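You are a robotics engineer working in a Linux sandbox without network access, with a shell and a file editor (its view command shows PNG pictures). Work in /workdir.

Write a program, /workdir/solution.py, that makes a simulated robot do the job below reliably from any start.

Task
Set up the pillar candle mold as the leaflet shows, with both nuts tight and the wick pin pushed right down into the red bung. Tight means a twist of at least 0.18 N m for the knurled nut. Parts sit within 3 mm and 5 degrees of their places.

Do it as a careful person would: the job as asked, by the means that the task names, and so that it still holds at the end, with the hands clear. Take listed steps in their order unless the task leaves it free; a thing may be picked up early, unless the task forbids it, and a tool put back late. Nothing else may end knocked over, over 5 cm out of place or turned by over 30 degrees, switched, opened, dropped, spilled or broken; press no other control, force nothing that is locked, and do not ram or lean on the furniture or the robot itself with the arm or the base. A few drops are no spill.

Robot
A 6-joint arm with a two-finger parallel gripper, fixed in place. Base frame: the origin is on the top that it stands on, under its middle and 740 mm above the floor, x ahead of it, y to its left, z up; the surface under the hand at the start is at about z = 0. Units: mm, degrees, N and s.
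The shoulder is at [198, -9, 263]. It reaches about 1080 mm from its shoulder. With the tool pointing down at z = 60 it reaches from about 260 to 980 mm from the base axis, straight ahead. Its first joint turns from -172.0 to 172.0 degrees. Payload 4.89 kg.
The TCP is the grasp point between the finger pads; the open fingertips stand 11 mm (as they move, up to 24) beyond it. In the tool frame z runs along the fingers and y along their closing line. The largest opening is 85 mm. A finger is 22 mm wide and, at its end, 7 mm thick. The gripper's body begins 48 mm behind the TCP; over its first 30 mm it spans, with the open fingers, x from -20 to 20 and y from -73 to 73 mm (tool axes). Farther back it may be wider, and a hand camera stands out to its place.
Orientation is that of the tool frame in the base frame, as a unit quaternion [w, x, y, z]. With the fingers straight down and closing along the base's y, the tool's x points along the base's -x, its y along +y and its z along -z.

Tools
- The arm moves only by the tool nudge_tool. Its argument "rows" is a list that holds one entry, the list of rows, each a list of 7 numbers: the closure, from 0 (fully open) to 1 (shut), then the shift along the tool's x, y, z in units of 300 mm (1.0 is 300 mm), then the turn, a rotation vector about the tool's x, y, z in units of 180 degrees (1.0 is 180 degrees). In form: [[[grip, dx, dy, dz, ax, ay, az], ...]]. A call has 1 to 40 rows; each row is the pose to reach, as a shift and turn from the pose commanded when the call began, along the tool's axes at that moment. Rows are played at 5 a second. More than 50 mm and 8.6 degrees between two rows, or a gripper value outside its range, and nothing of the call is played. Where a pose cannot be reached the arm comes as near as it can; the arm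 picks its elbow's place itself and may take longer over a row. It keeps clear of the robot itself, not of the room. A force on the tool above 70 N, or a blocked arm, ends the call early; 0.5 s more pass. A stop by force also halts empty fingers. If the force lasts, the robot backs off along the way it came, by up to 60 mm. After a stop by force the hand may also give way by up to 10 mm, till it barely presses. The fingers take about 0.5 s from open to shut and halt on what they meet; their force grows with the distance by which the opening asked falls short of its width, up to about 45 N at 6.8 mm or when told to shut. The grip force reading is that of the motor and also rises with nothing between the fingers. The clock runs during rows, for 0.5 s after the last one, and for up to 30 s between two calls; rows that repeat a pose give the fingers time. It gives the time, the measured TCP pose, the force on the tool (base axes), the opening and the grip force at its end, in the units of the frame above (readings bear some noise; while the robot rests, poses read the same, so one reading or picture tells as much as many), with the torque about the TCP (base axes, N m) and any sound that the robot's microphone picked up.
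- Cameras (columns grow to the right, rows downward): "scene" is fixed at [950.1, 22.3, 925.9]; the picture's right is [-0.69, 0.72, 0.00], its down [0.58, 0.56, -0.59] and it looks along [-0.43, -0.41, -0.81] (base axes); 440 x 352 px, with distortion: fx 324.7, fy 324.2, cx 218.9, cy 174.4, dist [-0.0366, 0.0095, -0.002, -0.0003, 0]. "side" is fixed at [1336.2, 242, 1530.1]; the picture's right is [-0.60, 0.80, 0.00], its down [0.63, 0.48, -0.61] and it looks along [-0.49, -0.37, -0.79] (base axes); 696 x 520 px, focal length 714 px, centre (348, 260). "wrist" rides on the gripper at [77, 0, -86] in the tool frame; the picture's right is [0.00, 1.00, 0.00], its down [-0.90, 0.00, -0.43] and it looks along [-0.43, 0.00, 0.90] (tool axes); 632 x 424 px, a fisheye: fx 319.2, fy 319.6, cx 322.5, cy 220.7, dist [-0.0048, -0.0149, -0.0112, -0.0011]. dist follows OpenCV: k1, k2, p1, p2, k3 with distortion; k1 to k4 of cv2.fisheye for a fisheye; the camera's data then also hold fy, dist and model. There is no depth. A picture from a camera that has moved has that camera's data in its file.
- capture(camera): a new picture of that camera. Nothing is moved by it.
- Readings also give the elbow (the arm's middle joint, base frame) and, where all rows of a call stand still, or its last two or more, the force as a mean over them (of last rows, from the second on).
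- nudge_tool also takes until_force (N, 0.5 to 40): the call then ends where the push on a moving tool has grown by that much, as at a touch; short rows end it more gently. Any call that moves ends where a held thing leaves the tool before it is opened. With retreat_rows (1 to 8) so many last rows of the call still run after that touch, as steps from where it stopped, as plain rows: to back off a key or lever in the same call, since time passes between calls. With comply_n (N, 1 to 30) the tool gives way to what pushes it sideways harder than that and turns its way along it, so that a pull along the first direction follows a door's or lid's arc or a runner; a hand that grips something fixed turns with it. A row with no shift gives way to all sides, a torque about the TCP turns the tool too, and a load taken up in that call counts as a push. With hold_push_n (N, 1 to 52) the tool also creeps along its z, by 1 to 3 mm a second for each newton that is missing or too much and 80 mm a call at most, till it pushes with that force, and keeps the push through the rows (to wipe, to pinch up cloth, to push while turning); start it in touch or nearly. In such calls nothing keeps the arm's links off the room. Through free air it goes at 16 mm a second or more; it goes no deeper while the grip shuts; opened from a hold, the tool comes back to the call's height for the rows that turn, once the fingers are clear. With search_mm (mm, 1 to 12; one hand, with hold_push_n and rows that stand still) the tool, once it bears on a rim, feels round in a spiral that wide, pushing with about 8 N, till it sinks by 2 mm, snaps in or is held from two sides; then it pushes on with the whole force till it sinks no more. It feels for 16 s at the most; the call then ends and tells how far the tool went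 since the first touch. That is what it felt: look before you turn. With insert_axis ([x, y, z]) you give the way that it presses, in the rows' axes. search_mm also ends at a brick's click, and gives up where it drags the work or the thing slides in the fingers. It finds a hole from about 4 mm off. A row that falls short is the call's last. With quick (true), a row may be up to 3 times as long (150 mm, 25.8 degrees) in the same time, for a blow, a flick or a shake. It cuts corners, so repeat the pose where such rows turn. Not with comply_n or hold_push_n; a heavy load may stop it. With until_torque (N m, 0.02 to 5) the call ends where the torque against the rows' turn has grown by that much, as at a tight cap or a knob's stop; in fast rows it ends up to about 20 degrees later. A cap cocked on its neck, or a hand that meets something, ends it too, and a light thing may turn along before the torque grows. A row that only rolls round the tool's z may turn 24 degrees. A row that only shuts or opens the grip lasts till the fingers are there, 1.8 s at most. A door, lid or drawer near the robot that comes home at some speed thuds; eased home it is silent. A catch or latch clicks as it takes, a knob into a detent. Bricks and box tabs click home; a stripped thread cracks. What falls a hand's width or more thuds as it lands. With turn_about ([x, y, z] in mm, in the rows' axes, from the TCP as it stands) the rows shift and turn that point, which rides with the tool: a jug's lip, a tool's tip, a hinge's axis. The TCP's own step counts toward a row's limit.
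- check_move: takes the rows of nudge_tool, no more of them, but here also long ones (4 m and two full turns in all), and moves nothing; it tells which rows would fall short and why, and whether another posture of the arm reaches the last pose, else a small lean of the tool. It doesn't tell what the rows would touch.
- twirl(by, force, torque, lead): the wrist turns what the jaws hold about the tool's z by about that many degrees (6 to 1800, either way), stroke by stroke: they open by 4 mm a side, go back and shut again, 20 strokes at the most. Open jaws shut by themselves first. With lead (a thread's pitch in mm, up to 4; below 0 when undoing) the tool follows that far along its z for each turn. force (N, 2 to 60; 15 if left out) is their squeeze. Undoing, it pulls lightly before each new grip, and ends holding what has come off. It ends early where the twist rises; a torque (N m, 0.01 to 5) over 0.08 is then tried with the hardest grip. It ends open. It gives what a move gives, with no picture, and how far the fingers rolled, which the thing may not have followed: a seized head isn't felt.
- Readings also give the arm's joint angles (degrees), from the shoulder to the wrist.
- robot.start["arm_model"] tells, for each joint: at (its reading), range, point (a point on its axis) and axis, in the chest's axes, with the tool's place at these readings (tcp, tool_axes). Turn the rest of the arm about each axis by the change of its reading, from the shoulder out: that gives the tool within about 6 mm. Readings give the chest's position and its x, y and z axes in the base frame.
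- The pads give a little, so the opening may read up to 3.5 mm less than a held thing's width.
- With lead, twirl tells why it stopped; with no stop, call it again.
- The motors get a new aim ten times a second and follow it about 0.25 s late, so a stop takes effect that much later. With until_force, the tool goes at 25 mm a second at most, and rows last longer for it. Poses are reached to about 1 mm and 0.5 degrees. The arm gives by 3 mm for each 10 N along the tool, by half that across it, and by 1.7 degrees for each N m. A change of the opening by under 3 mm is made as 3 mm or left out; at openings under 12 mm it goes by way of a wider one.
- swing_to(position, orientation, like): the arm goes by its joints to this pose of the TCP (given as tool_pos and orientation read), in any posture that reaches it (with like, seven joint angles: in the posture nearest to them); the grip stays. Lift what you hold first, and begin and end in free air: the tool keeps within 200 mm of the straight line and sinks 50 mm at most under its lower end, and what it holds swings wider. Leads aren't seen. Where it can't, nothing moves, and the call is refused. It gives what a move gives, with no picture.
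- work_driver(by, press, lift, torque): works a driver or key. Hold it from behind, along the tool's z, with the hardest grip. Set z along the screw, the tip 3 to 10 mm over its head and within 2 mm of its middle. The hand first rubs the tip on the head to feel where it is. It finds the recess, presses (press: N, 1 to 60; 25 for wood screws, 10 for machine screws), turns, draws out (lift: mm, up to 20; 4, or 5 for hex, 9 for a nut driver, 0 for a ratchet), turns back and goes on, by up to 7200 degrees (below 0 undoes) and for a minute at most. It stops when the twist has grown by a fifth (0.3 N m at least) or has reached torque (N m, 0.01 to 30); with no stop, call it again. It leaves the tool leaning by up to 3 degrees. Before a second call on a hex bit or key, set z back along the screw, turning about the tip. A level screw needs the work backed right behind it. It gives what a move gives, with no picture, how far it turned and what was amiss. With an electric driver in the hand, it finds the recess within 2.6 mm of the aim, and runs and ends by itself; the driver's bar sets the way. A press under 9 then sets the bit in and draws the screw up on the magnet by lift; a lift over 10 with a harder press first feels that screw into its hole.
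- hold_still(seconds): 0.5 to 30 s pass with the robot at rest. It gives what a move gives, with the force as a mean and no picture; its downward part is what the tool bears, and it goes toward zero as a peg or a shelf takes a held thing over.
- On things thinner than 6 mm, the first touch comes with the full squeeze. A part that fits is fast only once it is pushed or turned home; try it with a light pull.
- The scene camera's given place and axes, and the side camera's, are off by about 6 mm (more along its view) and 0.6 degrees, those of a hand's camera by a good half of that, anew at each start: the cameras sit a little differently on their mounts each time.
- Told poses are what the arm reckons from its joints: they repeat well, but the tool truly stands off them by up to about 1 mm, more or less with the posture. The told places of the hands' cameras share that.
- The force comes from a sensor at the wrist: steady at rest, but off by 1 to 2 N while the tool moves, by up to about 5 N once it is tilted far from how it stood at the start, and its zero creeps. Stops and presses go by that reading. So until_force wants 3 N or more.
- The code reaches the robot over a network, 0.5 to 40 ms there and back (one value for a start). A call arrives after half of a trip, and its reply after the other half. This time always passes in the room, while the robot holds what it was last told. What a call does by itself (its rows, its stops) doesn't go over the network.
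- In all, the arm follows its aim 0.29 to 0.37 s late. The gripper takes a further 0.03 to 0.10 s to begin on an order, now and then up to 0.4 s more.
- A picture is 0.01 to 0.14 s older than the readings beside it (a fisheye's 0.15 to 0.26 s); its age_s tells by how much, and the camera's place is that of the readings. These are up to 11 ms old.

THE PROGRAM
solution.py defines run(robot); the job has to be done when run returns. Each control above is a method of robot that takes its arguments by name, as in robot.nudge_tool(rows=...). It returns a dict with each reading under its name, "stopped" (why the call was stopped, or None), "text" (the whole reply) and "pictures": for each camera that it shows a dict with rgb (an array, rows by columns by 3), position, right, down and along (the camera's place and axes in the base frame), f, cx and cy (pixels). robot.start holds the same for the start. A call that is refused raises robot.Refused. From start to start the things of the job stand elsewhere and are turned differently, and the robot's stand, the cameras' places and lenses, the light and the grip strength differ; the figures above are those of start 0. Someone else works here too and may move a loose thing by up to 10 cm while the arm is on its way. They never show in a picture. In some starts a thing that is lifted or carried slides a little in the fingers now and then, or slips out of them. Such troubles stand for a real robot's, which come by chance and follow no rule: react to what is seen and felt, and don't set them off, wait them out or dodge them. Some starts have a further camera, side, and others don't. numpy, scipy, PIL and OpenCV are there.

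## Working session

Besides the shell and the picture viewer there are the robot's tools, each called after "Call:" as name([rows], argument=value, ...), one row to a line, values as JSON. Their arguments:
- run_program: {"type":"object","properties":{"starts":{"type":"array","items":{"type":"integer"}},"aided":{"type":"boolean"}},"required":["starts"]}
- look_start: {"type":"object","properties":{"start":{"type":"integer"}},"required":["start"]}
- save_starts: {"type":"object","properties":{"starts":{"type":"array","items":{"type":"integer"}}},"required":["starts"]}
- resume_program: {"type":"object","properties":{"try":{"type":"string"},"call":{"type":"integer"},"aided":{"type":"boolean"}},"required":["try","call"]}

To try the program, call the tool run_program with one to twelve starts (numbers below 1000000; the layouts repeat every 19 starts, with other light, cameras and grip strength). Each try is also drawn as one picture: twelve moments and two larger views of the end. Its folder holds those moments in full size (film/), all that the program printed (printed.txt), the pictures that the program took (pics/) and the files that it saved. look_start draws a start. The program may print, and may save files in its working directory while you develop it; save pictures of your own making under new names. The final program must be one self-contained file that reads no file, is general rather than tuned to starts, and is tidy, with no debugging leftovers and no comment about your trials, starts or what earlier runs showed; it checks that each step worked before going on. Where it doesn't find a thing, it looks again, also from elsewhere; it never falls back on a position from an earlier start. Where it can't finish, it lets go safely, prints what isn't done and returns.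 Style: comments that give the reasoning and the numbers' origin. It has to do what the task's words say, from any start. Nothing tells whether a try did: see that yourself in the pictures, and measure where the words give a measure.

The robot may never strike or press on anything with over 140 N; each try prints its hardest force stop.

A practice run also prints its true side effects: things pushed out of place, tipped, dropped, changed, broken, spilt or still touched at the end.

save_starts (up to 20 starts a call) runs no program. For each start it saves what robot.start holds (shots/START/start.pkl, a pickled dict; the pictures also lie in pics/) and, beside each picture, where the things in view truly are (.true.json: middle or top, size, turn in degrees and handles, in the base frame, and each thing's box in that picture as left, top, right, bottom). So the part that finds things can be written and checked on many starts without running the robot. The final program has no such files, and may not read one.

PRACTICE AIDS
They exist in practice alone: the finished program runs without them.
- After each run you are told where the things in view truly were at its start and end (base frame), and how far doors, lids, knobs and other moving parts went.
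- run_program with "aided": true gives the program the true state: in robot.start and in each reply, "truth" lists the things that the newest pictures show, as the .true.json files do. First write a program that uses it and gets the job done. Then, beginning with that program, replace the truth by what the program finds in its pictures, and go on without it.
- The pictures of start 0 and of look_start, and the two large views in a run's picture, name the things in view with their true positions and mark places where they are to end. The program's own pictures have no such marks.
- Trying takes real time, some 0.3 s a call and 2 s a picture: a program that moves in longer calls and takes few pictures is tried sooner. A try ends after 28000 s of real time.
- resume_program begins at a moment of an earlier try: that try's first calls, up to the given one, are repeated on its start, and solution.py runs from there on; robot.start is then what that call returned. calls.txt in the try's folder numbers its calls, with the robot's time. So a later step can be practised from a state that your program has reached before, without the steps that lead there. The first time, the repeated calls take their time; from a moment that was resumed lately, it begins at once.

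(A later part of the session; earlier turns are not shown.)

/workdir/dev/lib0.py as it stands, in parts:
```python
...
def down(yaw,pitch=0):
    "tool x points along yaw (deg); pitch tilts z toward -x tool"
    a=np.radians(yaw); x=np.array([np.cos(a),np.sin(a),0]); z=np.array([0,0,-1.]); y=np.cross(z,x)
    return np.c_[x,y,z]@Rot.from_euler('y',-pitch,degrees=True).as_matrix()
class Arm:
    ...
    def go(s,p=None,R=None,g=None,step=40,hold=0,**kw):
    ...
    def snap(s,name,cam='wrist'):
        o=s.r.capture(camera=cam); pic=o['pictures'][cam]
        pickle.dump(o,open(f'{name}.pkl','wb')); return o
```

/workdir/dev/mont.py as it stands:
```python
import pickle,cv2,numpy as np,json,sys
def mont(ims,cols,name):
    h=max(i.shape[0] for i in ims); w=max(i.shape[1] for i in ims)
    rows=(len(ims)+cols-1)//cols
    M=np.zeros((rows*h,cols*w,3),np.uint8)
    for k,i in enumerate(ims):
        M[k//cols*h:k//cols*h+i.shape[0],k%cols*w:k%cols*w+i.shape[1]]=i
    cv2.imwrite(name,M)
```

Call:
run_program(starts=[0], aided=true)

```text
start 0: the program ran to its end; ended at 46 s after 38 calls; force stops 0; side effects: none; picture: runs/002_start0/film.png
truly, at the start (base frame, mm): silicone bung middle [733.0, -241.0, 9.0], turned 62.0 degrees; clear mold tube middle [637.0, -203.0, 45.0], turned 74.0 degrees; pouring collar middle [787.0, -344.0, 11.0], turned -18.0 degrees; clamp bar middle [332.0, -263.0, 5.0], turned -173.0 degrees; wick pin middle [401.0, -415.0, 73.0], turned 180.0 degrees; knurled nut middle [483.0, -285.0, 8.0], turned 155.0 degrees; knurled nut middle [339.0, -407.0, 8.0], turned -27.0 degrees; short cream pillar candle middle [33.0, -652.0, 30.0], turned 165.0 degrees; tall cream pillar candle middle [-50.0, -674.0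, 40.0], turned -171.0 degrees
truly, at the end (base frame, mm): silicone bung middle [733.0, -241.0, 9.0], turned 62.0 degrees; clear mold tube middle [637.0, -203.0, 45.0], turned 74.0 degrees; pouring collar middle [787.0, -344.0, 11.0], turned -18.0 degrees; clamp bar middle [332.0, -263.0, 5.0], turned -173.0 degrees; wick pin middle [401.0, -415.0, 73.0], turned 180.0 degrees; knurled nut middle [483.0, -285.0, 8.0], turned 155.0 degrees; knurled nut middle [339.0, -407.0, 8.0], turned -27.0 degrees; leaflet middle [666.0, -575.0, 133.0], turned 178.0 degrees
0.0, 1.0]] []
taken
collar [ 782.3  -344.     96.57] t: 31.1
tool_pos: [782.2, -344.1, 96.8]
orientation: [-0.002, 0.001, 1.0, 0.0]
ft_force: [0.7, -0.2, 0.0]
mean force: [0.88, -0.55, 0.14]
wrist_torque: [0.02, 0.11, 0.0]
grip_width: 85.1
grasp_force: 0.0
joint angles: [-35.1, 53.2, 0.0, 63.9, 116.9, 90.1, -34.9]
elbow: [343.1, -190.1, 517.1]
joints allow a turn about the tool's z of: [210.0, -140.0]
chest position: [-0.0, 0.1, 262.9]
chest axes: [[1.0, 0.0, 0.0], [0.0, 1.0, 0.0], [0.0, 0.0, 1.0]] []
taken
tube [ 632.3  -203.    155.57] t: 34.3
tool_pos: [632.9, -203.1, 156.1]
orientation: [-0.002, 0.001, 1.0, -0.001]
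ft_force: [0.3, 0.0, 0.1]
mean force: [0.3, -0.09, -0.07]
wrist_torque: [-0.01, 0.04, 0.0]
grip_width: 85.1
grasp_force: 0.0
joint angles: [-32.2, 26.3, 0.0, 102.6, 128.7, 90.1, -32.1]
elbow: [222.9, -94.0, 644.0]
joints allow a turn about the tool's z of: [200.0, -140.0]
chest position: [-0.0, 0.1, 262.9]
chest axes: [[1.0, 0.0, 0.0], [0.0, 1.0, 0.0], [0.0, 0.0, 1.0]] []
taken
nut [ 486.9  -285.     75.51] t: 37.8
tool_pos: [487.5, -285.1, 75.7]
orientation: [0.0, 0.001, 1.0, 0.0]
ft_force: [0.4, 0.1, 0.5]
mean force: [0.63, -0.27, 0.18]
wrist_torque: [-0.01, 0.06, 0.01]
grip_width: 85.1
grasp_force: 0.0
joint angles: [-48.8, 25.5, 0.0, 121.6, 147.1, 90.0, -48.7]
elbow: [185.9, -132.9, 647.1]
joints allow a turn about the tool's z of: [220.0, -120.0]
chest position: [-0.0, 0.1, 262.9]
chest axes: [[1.0, 0.0, 0.0], [0.0, 1.0, 0.0], [0.0, 0.0, 1.0]] []
taken
bar [ 327.3  -263.     93.57] t: 41.5
tool_pos: [327.4, -263.7, 93.0]
orientation: [0.0, 0.001, 1.0, -0.001]
ft_force: [0.2, -0.2, 0.5]
mean force: [0.32, -0.46, 0.11]
wrist_torque: [0.03, 0.03, 0.01]
grip_width: 85.1
grasp_force: 0.2
joint angles: [-65.5, 9.3, 0.0, 143.0, 152.3, 90.0, -65.4]
elbow: [95.0, -59.9, 682.1]
joints allow a turn about the tool's z of: [240.0, -110.0]
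chest position: [-0.0, 0.1, 262.9]
chest axes: [[1.0, 0.0, 0.0], [0.0, 1.0, 0.0], [0.0, 0.0, 1.0]] []
taken
pin [ 401.         -359.92942053  179.84621614] t: 46.4
tool_pos: [400.9, -360.1, 180.2]
orientation: [0.126, 0.695, 0.697, -0.121]
ft_force: [-0.2, -0.6, -0.1]
mean force: [0.37, -1.08, 0.16]
wrist_torque: [0.05, 0.0, 0.0]
grip_width: 85.1
grasp_force: 0.1
joint angles: [-57.0, 10.0, 0.0, 130.8, 158.0, 100.5, 31.2]
elbow: [106.0, -58.1, 682.1]
joints allow a turn about the tool's z of: [140.0, -200.0]
chest position: [-0.0, 0.1, 262.9]
chest axes: [[1.0, 0.0, 0.0], [0.0, 1.0, 0.0], [0.0, 0.0, 1.0]] []
taken
```

```bash
cd /workdir; ls runs/002_start0 runs/002_start0/*/; cat runs/002_start0/calls.txt | head -20; python3 - <<'E'
import sys; sys.path.insert(0,'dev')
from mont import *
D='runs/002_start0/'
L=lambda n: pickle.load(open(D+n+'.pkl','rb'))
print({k:v for k,v in L('l0').items() if k!='pictures'})
mont([L(n)['pictures']['wrist']['rgb'][:,:,::-1] for n in ['l0','l1','l2','l3','l4','l5']],2,'tmp/a.png')
mont([L(n)['pictures']['wrist']['rgb'][:,:,::-1] for n in ['base','base2','bung','collar','tube','nut','bar','pin']],2,'tmp/b.png')
E
```

```text
runs/002_start0:
bar.pkl
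base.pkl
base2.pkl
bung.pkl
calls.txt
collar.pkl
film
film.png
l0.pkl
l1.pkl
l2.pkl
l3.pkl
l4.pkl
l5.pkl
l6.pkl
nut.pkl
pics
pin.pkl
printed.txt
solution.py
tube.pkl

runs/002_start0/film/:
00_0s.png
01_5s.png
02_5s.png
03_10s.png
04_18s.png
05_26s.png
06_26s.png
07_33s.png
08_38s.png
09_45s.png
10_45s.png
11_46s.png

runs/002_start0/pics/:
000_scene.json
000_scene.png
000_side.json
000_side.png
000_wrist.json
000_wrist.png
004_wrist.json
004_wrist.png
006_wrist.json
006_wrist.png
008_wrist.json
008_wrist.png
011_wrist.json
011_wrist.png
013_wrist.json
013_wrist.png
015_wrist.json
015_wrist.png
017_wrist.json
017_wrist.png
021_wrist.json
021_wrist.png
023_wrist.json
023_wrist.png
027_wrist.json
027_wrist.png
030_wrist.json
030_wrist.png
034_wrist.json
034_wrist.png
038_wrist.json
038_wrist.png
041_wrist.json
041_wrist.png
045_wrist.json
045_wrist.png
1 3.1 s nudge_tool
2 5.1 s nudge_tool
3 5.1 s capture
4 7.0 s nudge_tool
5 7.0 s capture
6 8.6 s nudge_tool
7 8.6 s capture
8 10.2 s nudge_tool
9 10.3 s capture
10 11.9 s nudge_tool
11 11.9 s capture
12 13.6 s nudge_tool
13 13.6 s capture
14 15.2 s nudge_tool
15 15.2 s capture
16 18.3 s nudge_tool
17 19.7 s nudge_tool
18 19.7 s capture
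19 23.1 s nudge_tool
20 23.1 s capture
{'stopped': None, 'text': 'taken', 'taken': '', 'truth': [{'name': 'silicone bung', 'centre': [733.0, -241.0, 9.0], 'size': [56.0, 56.0, 18.0], 'yaw': 62.0, 'tilt': 0, 'foot_top_z': [0.0, 18.0]}, {'name': 'clear mold tube', 'centre': [637.0, -203.0, 45.0], 'size': [54.0, 54.0, 90.0], 'yaw': 74.0, 'tilt': 0, 'foot_top_z': [0.0, 90.0]}, {'name': 'pouring collar', 'centre': [787.0, -344.0, 11.0], 'size': [58.0, 58.0, 22.0], 'yaw': -18.0, 'tilt': 0, 'foot_top_z': [0.0, 22.0]}, {'name': 'clamp bar', 'centre': [332.0, -263.0, 5.0], 'size': [138.0, 22.0, 10.0], 'yaw': -173.0, 'tilt': 0, 'foot_top_z': [0.0, 10.0]}, {'name': 'wick pin', 'centre': [401.0, -415.0, 73.0], 'size': [16.0, 16.0, 135.0], 'yaw': 180.0, 'tilt': 1, 'foot_top_z': [6.0, 141.0]}, {'name': 'knurled nut', 'centre': [483.0, -285.0, 8.0], 'size': [28.0, 28.0, 16.0], 'yaw': 155.0, 'tilt': 0, 'foot_top_z': [0.0, 16.0]}, {'name': 'knurled nut', 'centre': [339.0, -407.0, 8.0], 'size': [28.0, 28.0, 16.0], 'yaw': -27.0, 'tilt': 0, 'foot_top_z': [0.0, 16.0]}, {'name': 'leaflet', 'centre': [666.0, -575.0, 133.0], 'size': [420.0, 193.0, 265.0], 'yaw': 178.0, 'tilt': 0, 'foot_top_z': [0.0, 265.0]}]}
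```

View /workdir/tmp/a.png

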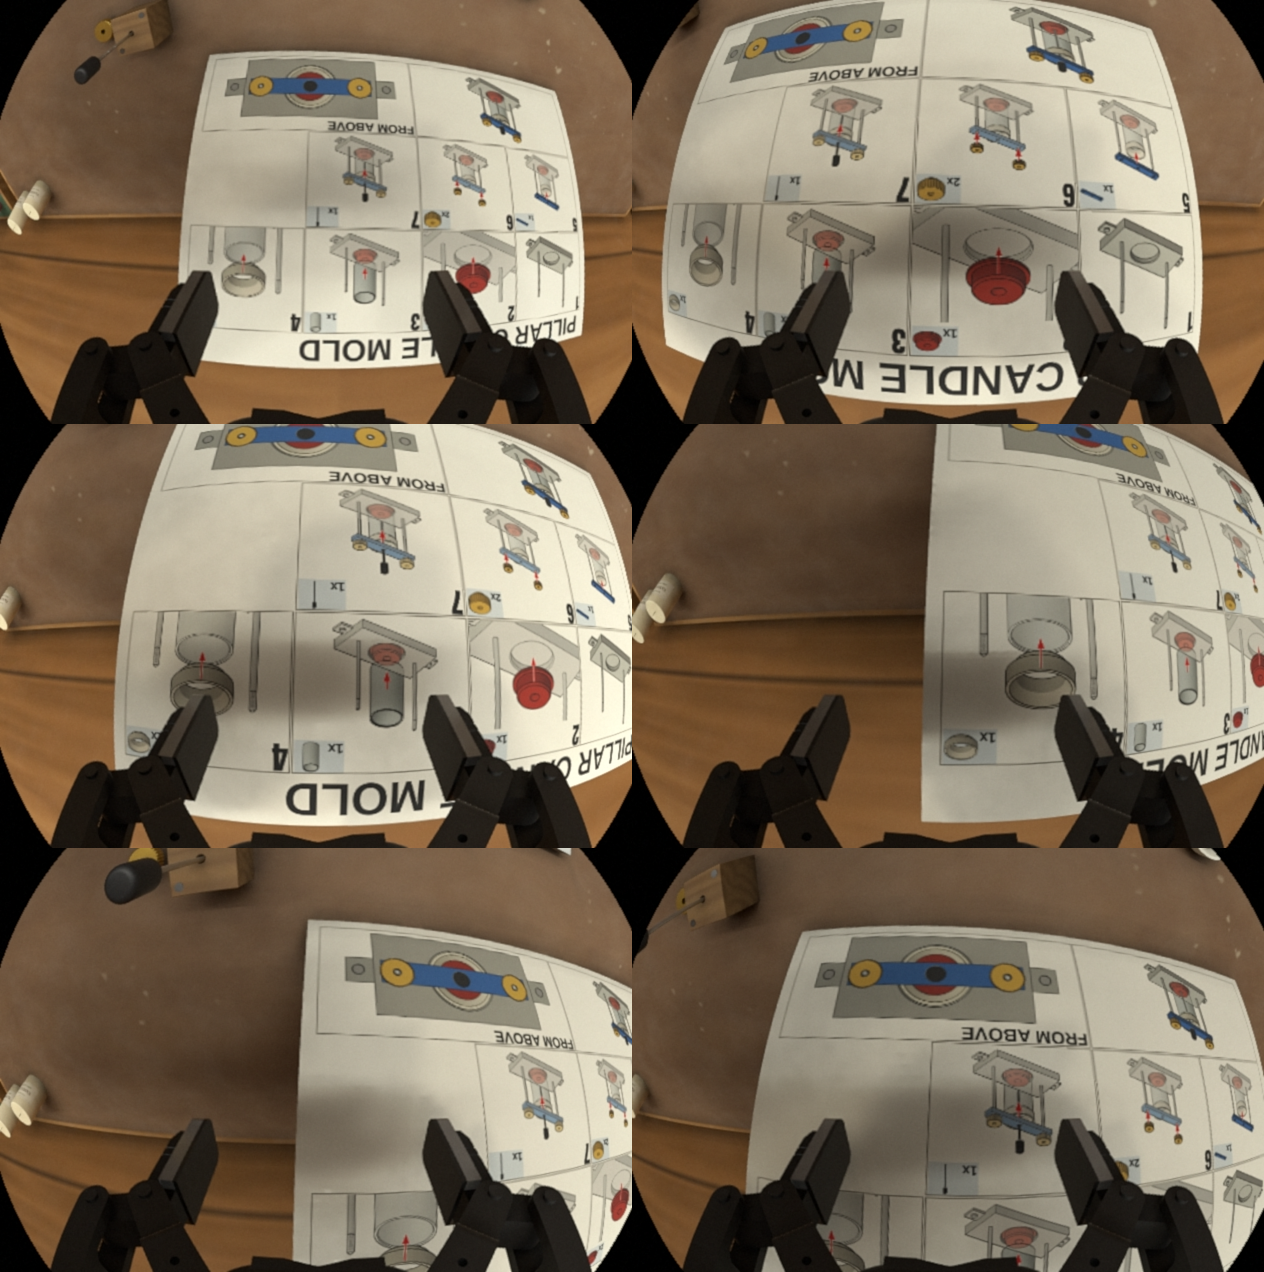

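View /workdir/tmp/b.png

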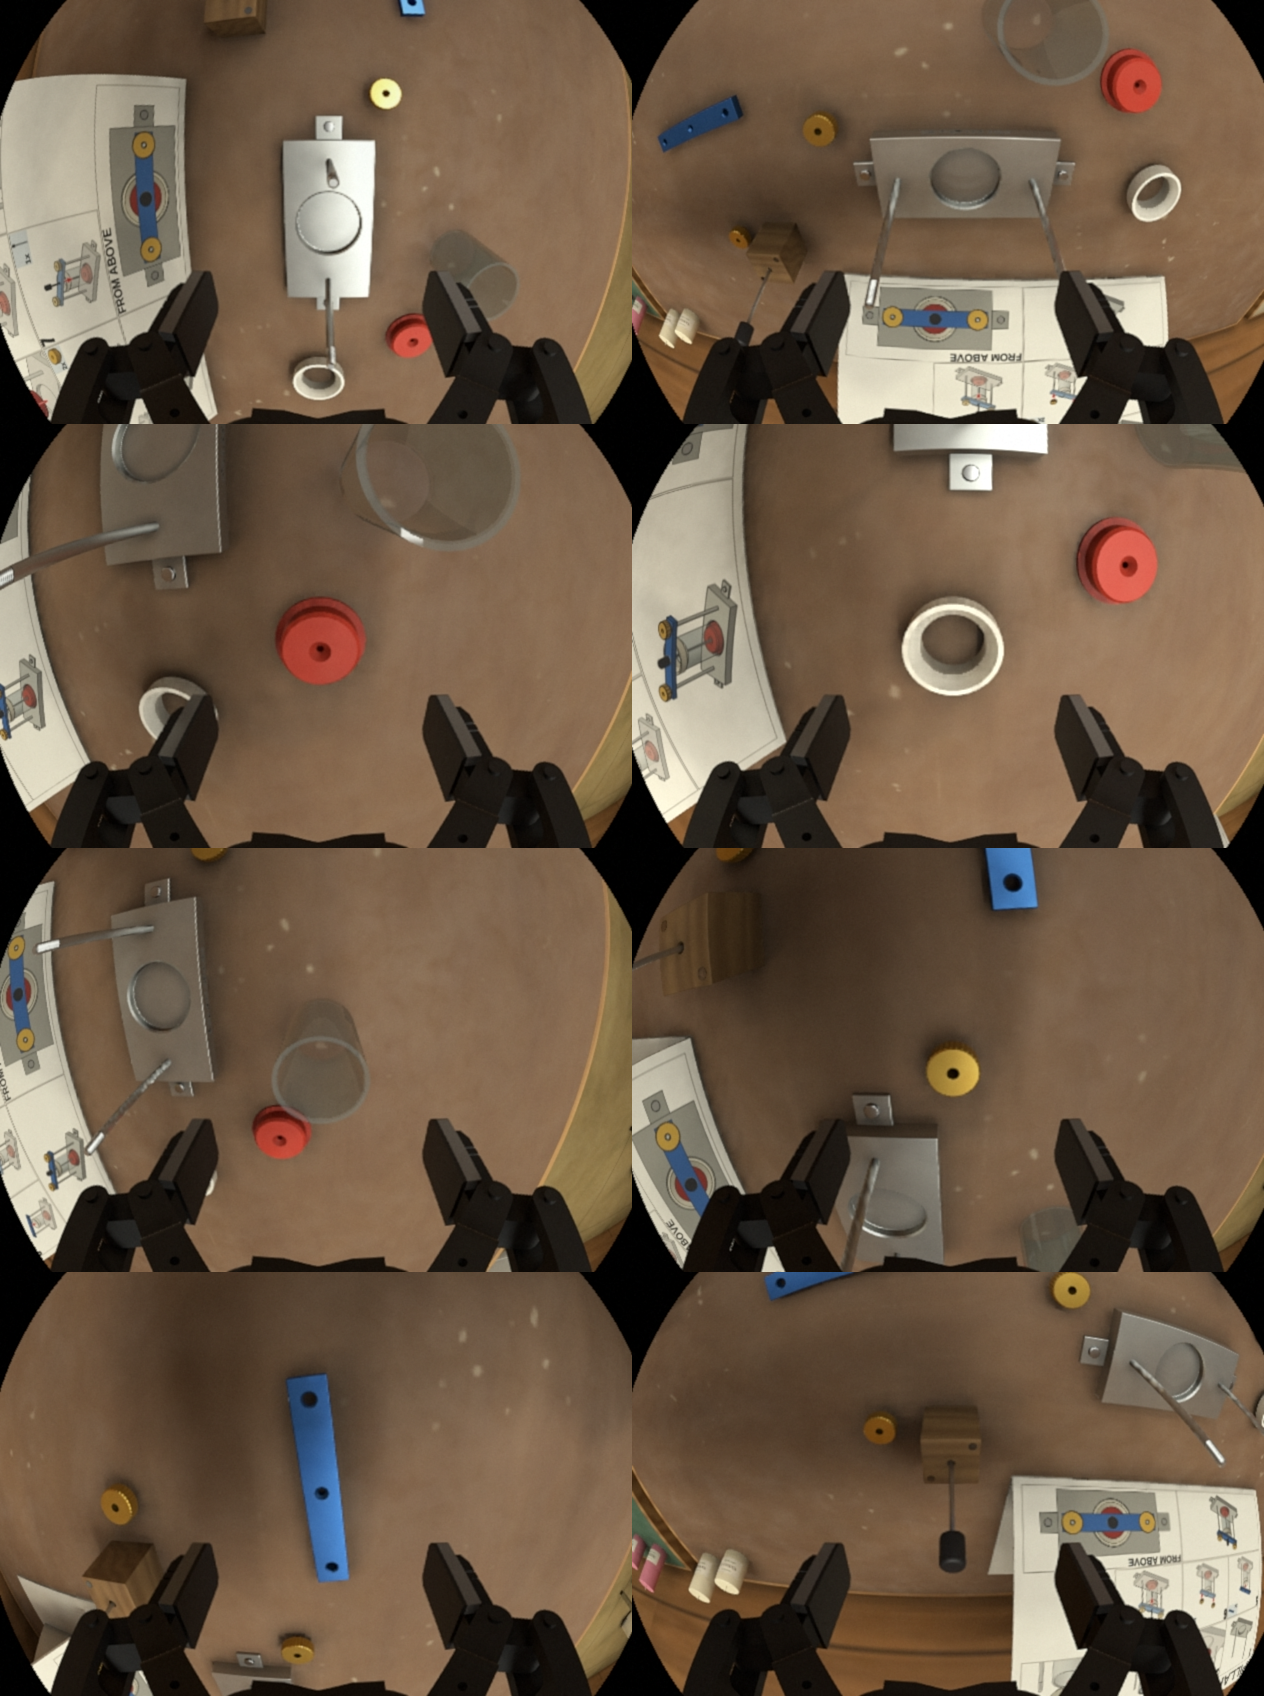

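```bash
cd /workdir; cat > dev/geo.py <<'E'
import numpy as np, cv2, pickle, json
def project(c,P):
    P=np.asarray(P,float)-np.asarray(c['position'],float)
    x=P@np.asarray(c['right']); y=P@np.asarray(c['down']); z=P@np.asarray(c['along'])
    k=c.get('dist'); fy=c.get('fy',c['f'])
    if c.get('model')=='fisheye':
        r=np.hypot(x,y)+1e-9; t=np.arctan2(r,z); t2=t*t
        s=t*(1+t2*(k[0]+t2*(k[1]+t2*(k[2]+t2*k[3]))))/r
        s=np.where(t>1.25,1e3,s)
        u,v=x*s,y*s
    else:
        z=np.maximum(z,1e-3);u,v=x/z,y/z
        if k is not None:
            r2=u*u+v*v; s=1+r2*(k[0]+r2*(k[1]+r2*k[4]))
            u,v=u*s+2*k[2]*u*v+k[3]*(r2+2*u*u), v*s+k[2]*(r2+2*v*v)+2*k[3]*u*v
    return np.stack([u*c['f']+c['cx'],v*fy+c['cy']],-1)
def ray(c,uv):
    uv=np.asarray(uv,float); k=c.get('dist')
    u=(uv[...,0]-c['cx'])/c['f']; v=(uv[...,1]-c['cy'])/c.get('fy',c['f'])
    if c.get('model')=='fisheye':
        r=np.hypot(u,v)+1e-12; t=r.copy() if hasattr(r,'copy') else r
        for _ in range(10):
            t2=t*t; t=r/(1+t2*(k[0]+t2*(k[1]+t2*(k[2]+t2*k[3]))))
        d=np.stack([u/r*np.sin(t),v/r*np.sin(t),np.cos(t)],-1)
    else:
        a,b=u,v
        if k is not None:
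            for _ in range(8):
                r2=a*a+b*b; s=1+r2*(k[0]+r2*(k[1]+r2*k[4]))
                a,b=(u-2*k[2]*a*b-k[3]*(r2+2*a*a))/s,(v-k[2]*(r2+2*b*b)-2*k[3]*a*b)/s
        d=np.stack([a,b,np.ones_like(a)],-1); d/=np.linalg.norm(d,axis=-1,keepdims=True)
    return d@np.array([c['right'],c['down'],c['along']])
def onz(c,uv,z):
    d=ray(c,uv); p=np.asarray(c['position']); return p+d*((z-p[2])/d[...,2])[...,None]
def plane(c,o,ex,ey,w,h,res):
    U,V=np.meshgrid(np.arange(-w/2,w/2,res),np.arange(-h/2,h/2,res))
    P=np.asarray(o,float)+U[...,None]*np.asarray(ex,float)+V[...,None]*np.asarray(ey,float)
    uv=project(c,P).astype(np.float32)
    return cv2.remap(c['rgb'],uv[...,0],uv[...,1],cv2.INTER_CUBIC)
def tri(cs,uvs):
    A=np.zeros((3,3));b=np.zeros(3)
    for c,uv in zip(cs,uvs):
        d=ray(c,uv);M=np.eye(3)-np.outer(d,d);A+=M;b+=M@np.asarray(c['position'])
    return np.linalg.solve(A,b)
def L(run,n,cam='wrist'):
    return pickle.load(open(f'runs/{run}/{n}.pkl','rb'))['pictures'][cam]
E
python3 - <<'E'
import sys; sys.path.insert(0,'dev')
from mont import *; from geo import *
ims=[]
for n in ['l1','l2']:
    c=L('002_start0',n)
    ims.append(plane(c,[666,-565,135],[-1,0.035,0],[0,.5,-.866],440,330,.36)[:,:,::-1])
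mont(ims,1,'tmp/a.png')
E
```

```text
(no output)
```

View /workdir/tmp/a.png

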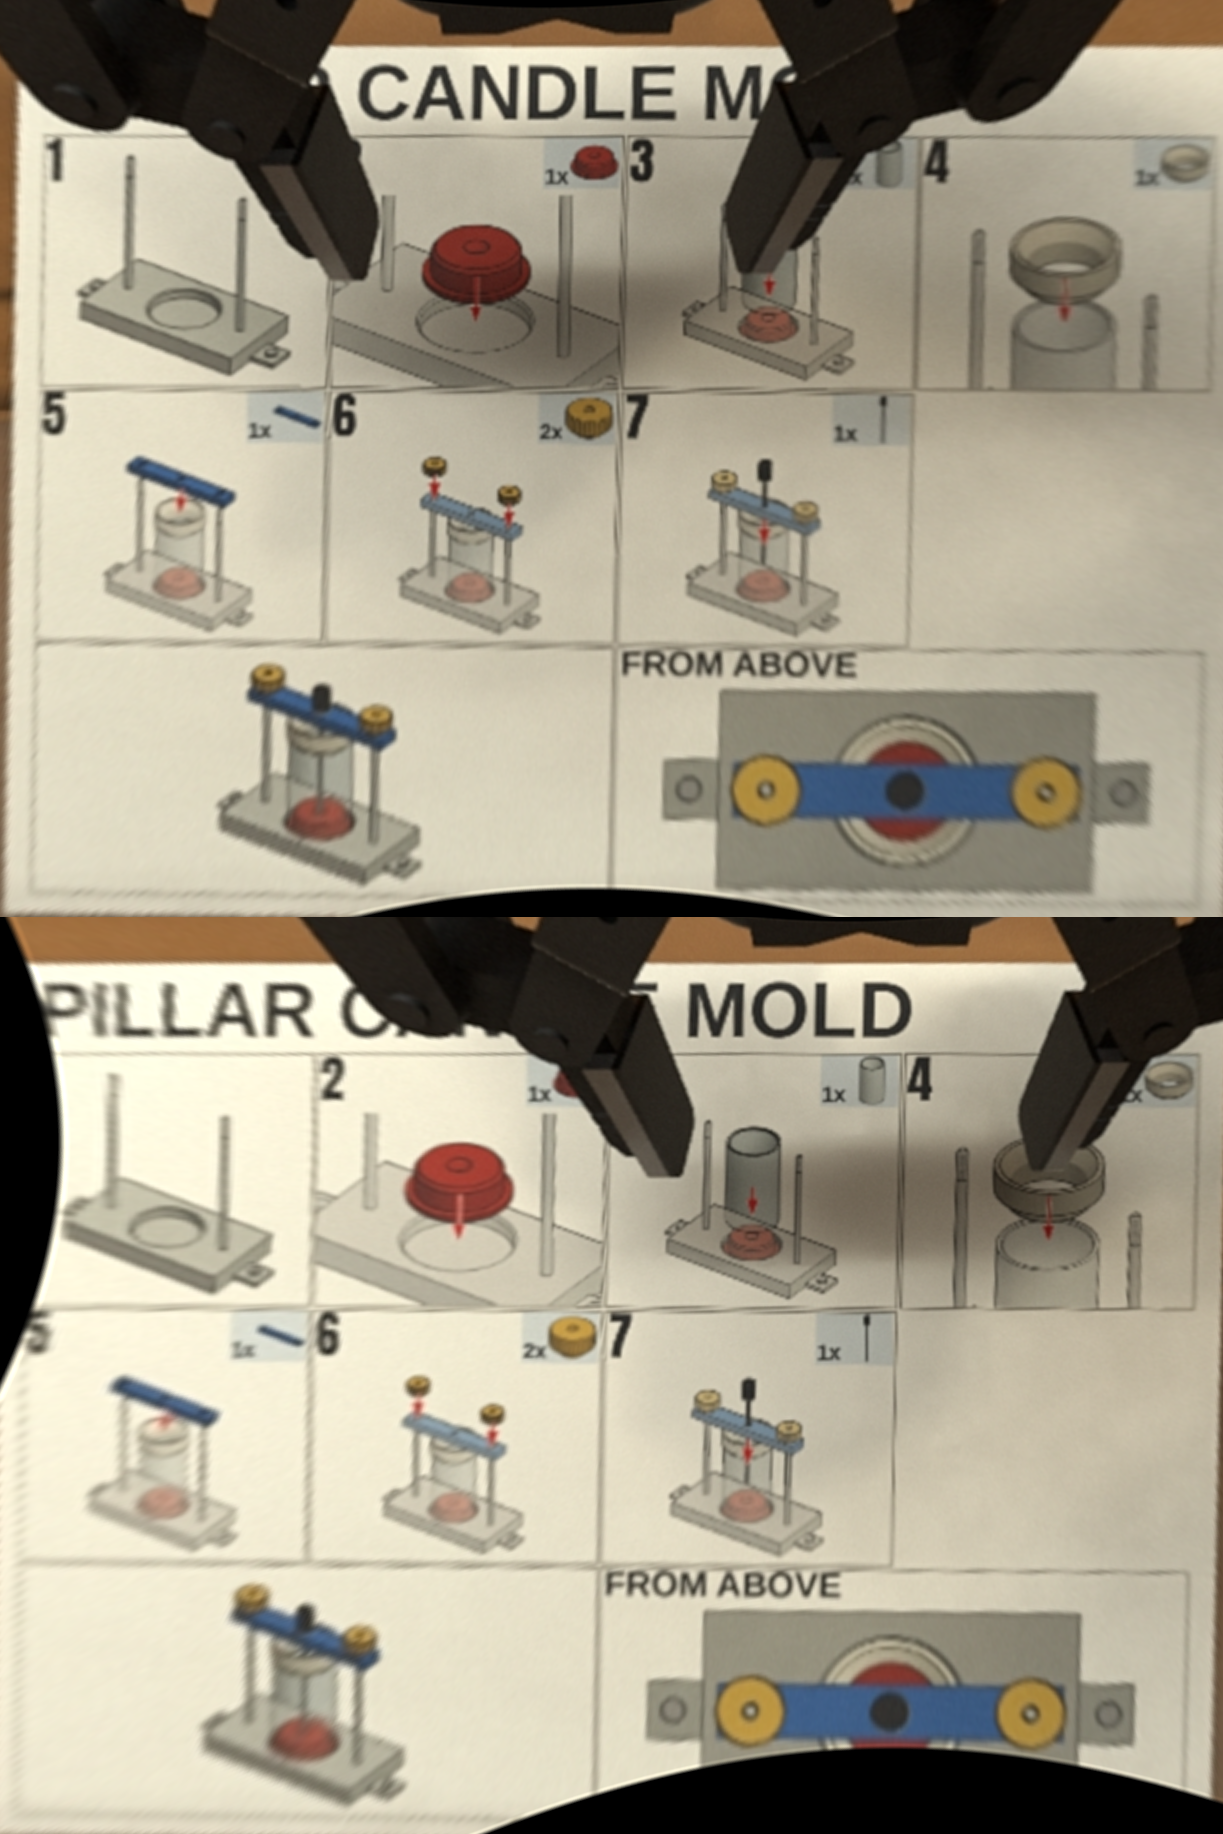

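View /workdir/runs/002_start0/film.png

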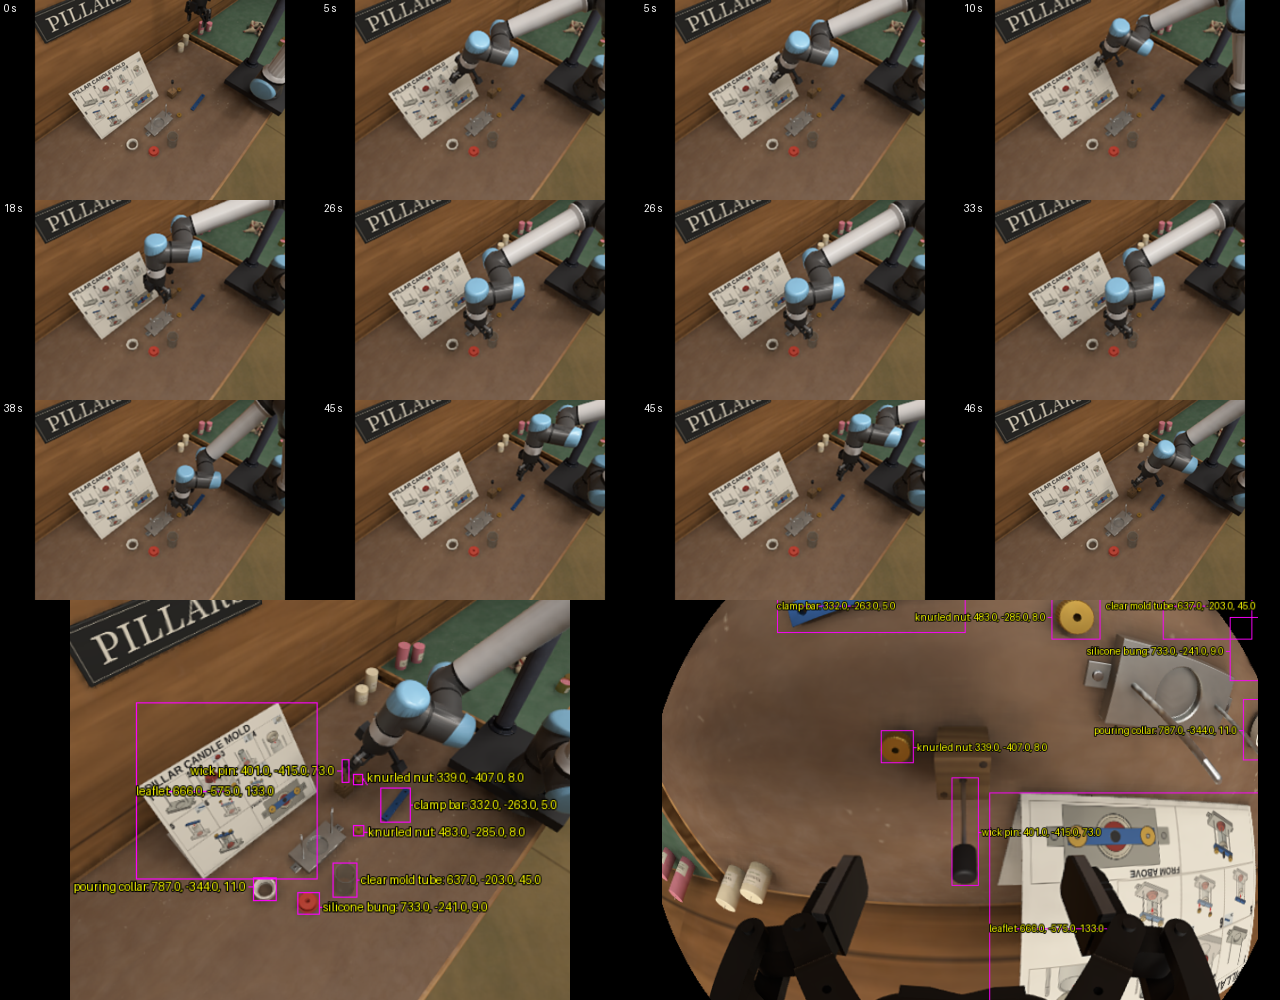

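```bash
cd /workdir; python3 - <<'E'
import sys; sys.path.insert(0,'dev')
from mont import *; from geo import *
R='002_start0'
b=L(R,'base');b2=L(R,'base2');t=L(R,'tube');p=L(R,'pin');n=L(R,'nut')
def rep(name,cs,uv):
    P=tri(cs,uv); print(name,P.round(1),[np.round(project(c,P)-u,1) for c,u in zip(cs,uv)])
rep('stud1 top',[b,b2,t,p],[(333,182),(871-632,303),(39,946-848),(1221-632,1461-1272)])
rep('stud2 top',[b,t],[(333,364),(90,1151-848)])
rep('stud1 foot',[b,b2,t,p],[(330,162),(897-632,182),(152,928-848),(1133-632,1364-1272)])
rep('stud2 foot',[b,b2,t],[(328,280),(1034-632,182),(167,1064-848)])
rep('corner',[b,b2,t,p],[(375,141),(872-632,138),(196,898-848),(1117-632,1313-1272)])
rep('corner',[b,b2,t],[(369,296),(1060-632,139),(212,1080-848)])
rep('corner',[b,b2,t,p],[(284,141),(877-632,217),(112,914-848),(1103-632,1402-1272)])
rep('corner',[b,b2,t],[(287,296),(1054-632,217),(138,1082-848)])
for c in [b,b2,t,p,n]: print(c['position'],c['right'],c['down'],c['along'],c['age_s'])
ims=[plane(c,[610,-345,16],[1,0,0],[0,-1,0],220,130,.33)[:,:,::-1] for c in [b,b2,t,p]]
mont(ims,2,'tmp/a.png')
E
head -c 2500 runs/002_start0/printed.txt
```

```text
stud1 top [ 543.1 -335.2  135.8] [array([-0.2, -1.3]), array([ 0.8, -0.8]), array([-1.4,  0.5]), array([ 0.4, -0.7])]
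stud2 top [ 656.1 -333.7  136.4] [array([0. , 0.2]), array([-0. , -0.2])]
stud1 foot [ 542.9 -334.6   16. ] [array([-0.7, -1.3]), array([ 2. , -0.9]), array([-2.3, -1.2]), array([ 1.1, -1.8])]
stud2 foot [ 655.9 -335.1   16.2] [array([0.1, 1. ]), array([0.8, 0.2]), array([-0.1, -1.9])]
corner [ 524.2 -296.7    8.9] [array([-2.8, -1.3]), array([ 0.9, -1.2]), array([ 0. , -2.2]), array([ 3.1, -1.2])]
corner [ 671.8 -294.7   16.8] [array([ 0.2, -0.7]), array([1.2, 1.2]), array([ 0.6, -0.5])]
corner [ 522.9 -372.4   17.9] [array([ 1.1, -3. ]), array([4.6, 0.7]), array([-1.5, -1.9]), array([ 0.5, -1.3])]
corner [ 679.8 -376.9    9.1] [array([-0.5,  2.6]), array([-3.2, -1.5]), array([0.1, 0.7])]
[ 520.7 -340.   291.5] [-3.0e-04  1.0e+00 -1.9e-03] [9.643e-01 8.000e-04 2.648e-01] [ 0.2648 -0.0017 -0.9643] 0.19
[ 589.1 -191.5  235.4] [ 1.0e+00 -4.0e-04 -1.3e-03] [ 5.000e-04 -7.628e-01  6.467e-01] [-0.0013 -0.6467 -0.7628] 0.215
[ 555.6 -203.2  242.8] [3.3e-03 1.0e+00 5.0e-04] [ 0.9043 -0.0032  0.4269] [ 4.269e-01 -9.000e-04 -9.043e-01] 0.196
[ 399.6 -258.7  235. ] [1.     0.0023 0.0045] [-0.0016 -0.7012  0.7129] [ 0.0047 -0.7129 -0.7012] 0.187
[ 410.2 -285.2  162.1] [3.e-03 1.e+00 4.e-04] [ 0.9031 -0.0029  0.4293] [ 4.293e-01 -9.000e-04 -9.031e-01] 0.208
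dict_keys(['stopped', 'text', 't', 'tool_pos', 'orientation', 'ft_force', 'wrist_torque', 'grip_width', 'grasp_force', 'joint angles', 'elbow', 'chest position', 'chest axes', 'truth', 'pictures', 'arm_model'])
l0 [ 580.         -464.72987848  280.60016021] t: 5.1
tool_pos: [580.5, -464.9, 281.0]
orientation: [0.153, 0.691, 0.689, -0.155]
ft_force: [-0.2, -0.2, -0.1]
mean force: [0.24, -0.71, 0.11]
wrist_torque: [-0.03, -0.02, 0.0]
grip_width: 85.1
grasp_force: 0.1
joint angles: [-47.0, 24.7, 0.0, 92.8, 136.3, 106.9, 40.4]
elbow: [185.9, -125.0, 649.1]
joints allow a turn about the tool's z of: [130.0, -210.0]
chest position: [-0.0, 0.1, 262.9]
chest axes: [[1.0, 0.0, 0.0], [0.0, 1.0, 0.0], [0.0, 0.0, 1.0]] []
taken
l1 [ 690.         -541.14695833  241.01640032] t: 7.0
tool_pos: [690.2, -541.0, 240.9]
orientation: [0.153, 0.691, 0.689, -0.155]
ft_force: [-0.2, -0.4, -0.2]
mean force: [0.49, -0.76, -0.29]
wrist_torque: [-0.01, -0.01, 0.0]
grip_width: 85.1
grasp_force: 0.1
joint angles: [-44.8, 44.0, 0.0, 66.9, 129.0, 107.6, 42.6]
elbow: [274.2, -203.0, 569.1]
joints allow a turn about the tool's z of: [130.0, -210.0]
chest position: [-0.0, 0.1, 262.9]
chest axes: [[1.0, 0.0, 0.0], [0.0, 1.0, 0.0], [0.0, 0.0, 1.0]] []
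taken
l2 [ 580.         -551.14695833  241.01640032] t: 8.6
tool_pos: [580.1, -550.9, 241.0]
orientation: [0.153, 0.691, 0.689, -0.155]
ft_force: [0.3, -0.5, -0.3]
mean force: [-0.37, -0.2, -0.19]
wrist_torque: [0.0, 0.07, -0.03]
grip_width: 85.1
grasp_force: 0.0
joint angles: [-52.0, 33.9, 0.0, 85.0, 139.1, 105.3, 35.6]
elbow: [211.9, -182.9, 616.0]
joints allow a turn about the tool's z of: [140.0, -210.0]
chest position: [-0.0, 0.1, 262.9]
chest axes: [[1.0, 0.0, 0.0], [0.0, 1.0, 0.0], [0.0, 0.0, 1.0]] []
taken
l3 [ 470.         -561.14695833  241.01640032] t: 10.2
tool_pos: [470.3, -561.3, 241.0]
orientation: [0.154, 0.691, 0.689, -0.154]
ft_force: [0.1, -0.4, -0.3]
mean force: [-0.32, -0.41, -0.28]
wrist_torque: [-0.01, 0.03, -0.03]
grip_width: 85.1
grasp_force: 0.0
joint angles: [-60.7, 25.9, 0.0, 98.7, 146.8, 102.1, 27.2]
elbow: [157.0, -159.0, 645.0]
joints allow a turn about the tool's z of: [140.0, -200.0]
chest position: [-0.0, 0.1, 262.9]
chest axes: [[1.0, 0.0, 0.0], [0.0, 1.0, 0.0], [0.0, 0.0, 1.0]] []
taken
l4 [ 470.         -510.06769441  175.2425176 ] t: 11.9
tool_pos: [469.9, -510.2, 175.8]
orientation: [0.092, 0.7, 0.702, -0.092]
ft_force: [0.2, -0.4, -0.1]
mean force: [0.1, -0.03, -0.51]
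wrist_torque: [0.01, 0.02, 0.0]
grip_
```

View /workdir/tmp/a.png

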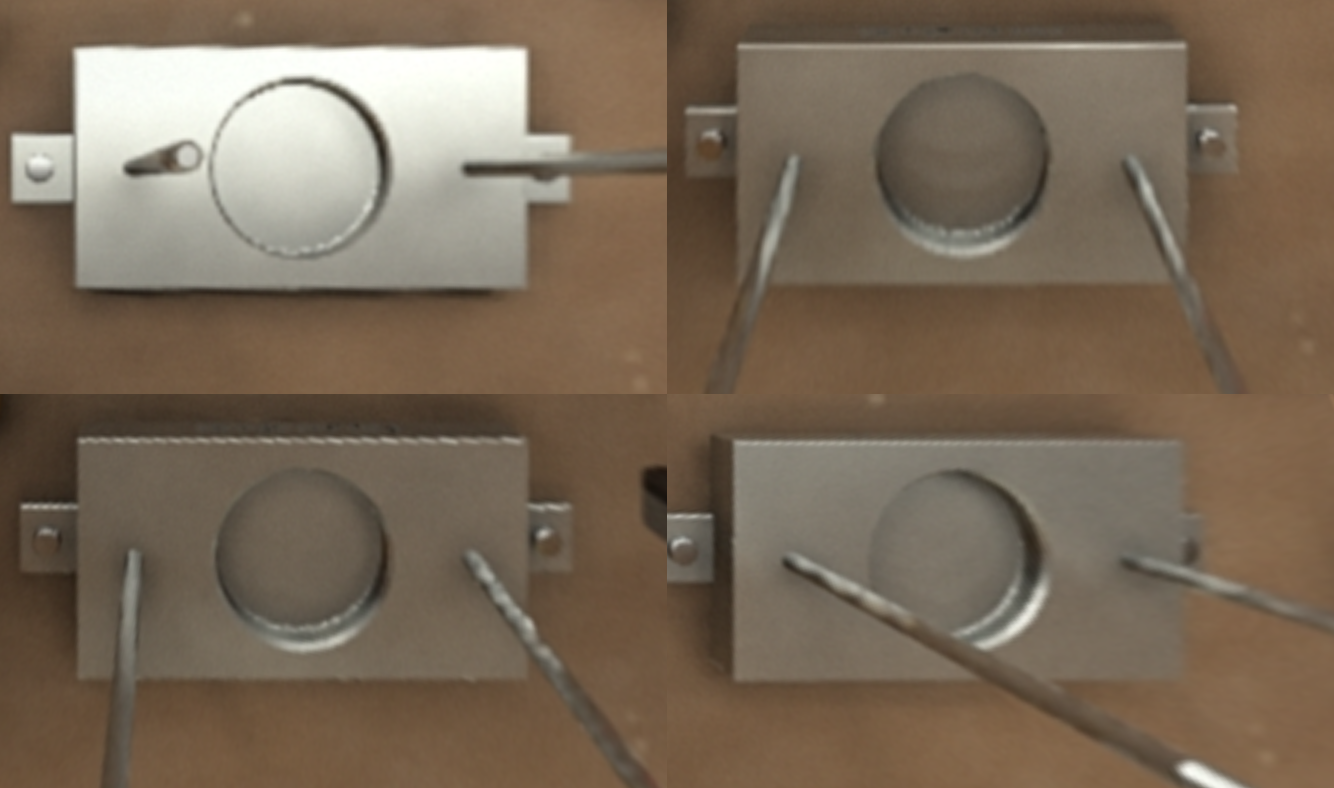

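```bash
cd /workdir; python3 - <<'E'
import sys; sys.path.insert(0,'dev')
from mont import *; from geo import *
ims=[]
for s,cam in [(4,'scene'),(13,'scene'),(14,'scene'),(16,'scene'),(18,'scene'),(1,'scene'),(4,'side'),(13,'side'),(14,'side'),(16,'side'),(18,'side'),(1,'side')]:
    d=pickle.load(open(f'shots/{s}/start.pkl','rb')); c=d['pictures'][cam]
    p=np.array(d['tool_pos']); o=p+[-20,0,90]
    v=o-c['position']; v/=np.linalg.norm(v); ex=np.cross(v,[0,0,1]); ex/=np.linalg.norm(ex); ey=np.cross(v,ex)
    i=plane(c,o,ex,ey,280,280,.7)[:,:,::-1]
    i=(255*(i/255.)**.55).astype(np.uint8)
    ims.append(i)
mont(ims,4,'tmp/a.png')
E
cat dev/lib0.py > solution.py; cat >> solution.py <<'E'
def run(robot):
    a=Arm(robot)
    def view(name,target,dist,yaw,pitch):
        R=down(yaw,pitch); cam=np.array(target)-dist*(R@np.array([-.43,0,.903]))
        p=cam-R@np.array([77,0,-86.])
        a.go([p[0],p[1],max(a.p[2],p[2])],R)
        o=a.go(p,R,hold=2); print(name,p,o['stopped'],o['tool_pos']); o=a.snap(name)
        a.go([p[0],p[1],230])
    a.go([450,-350,330],down(180))
    view('bung1',[733,-241,9],170,0+90,40)
    view('bung2',[733,-241,9],150,90,0)
    view('collar1',[787,-344,11],170,30,40)
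    view('collar2',[787,-344,11],150,45,-10)
    view('tube1',[637,-203,55],190,90,45)
    view('nut1',[483,-285,8],160,90,42)
    view('nut2',[483,-285,8],135,90,-10)
    view('pin1',[401,-415,100],180,90,45)
    view('bar1',[332,-263,8],145,90,-10)
    view('base1',[600,-335,100],190,90,30)
    for k,y in enumerate([45,135,225]):
        a.go([700,-150,300],down(y),hold=2); a.snap(f'hand{k}','scene'); a.snap(f'hands{k}','side')
E
```

```text
(no output)
```

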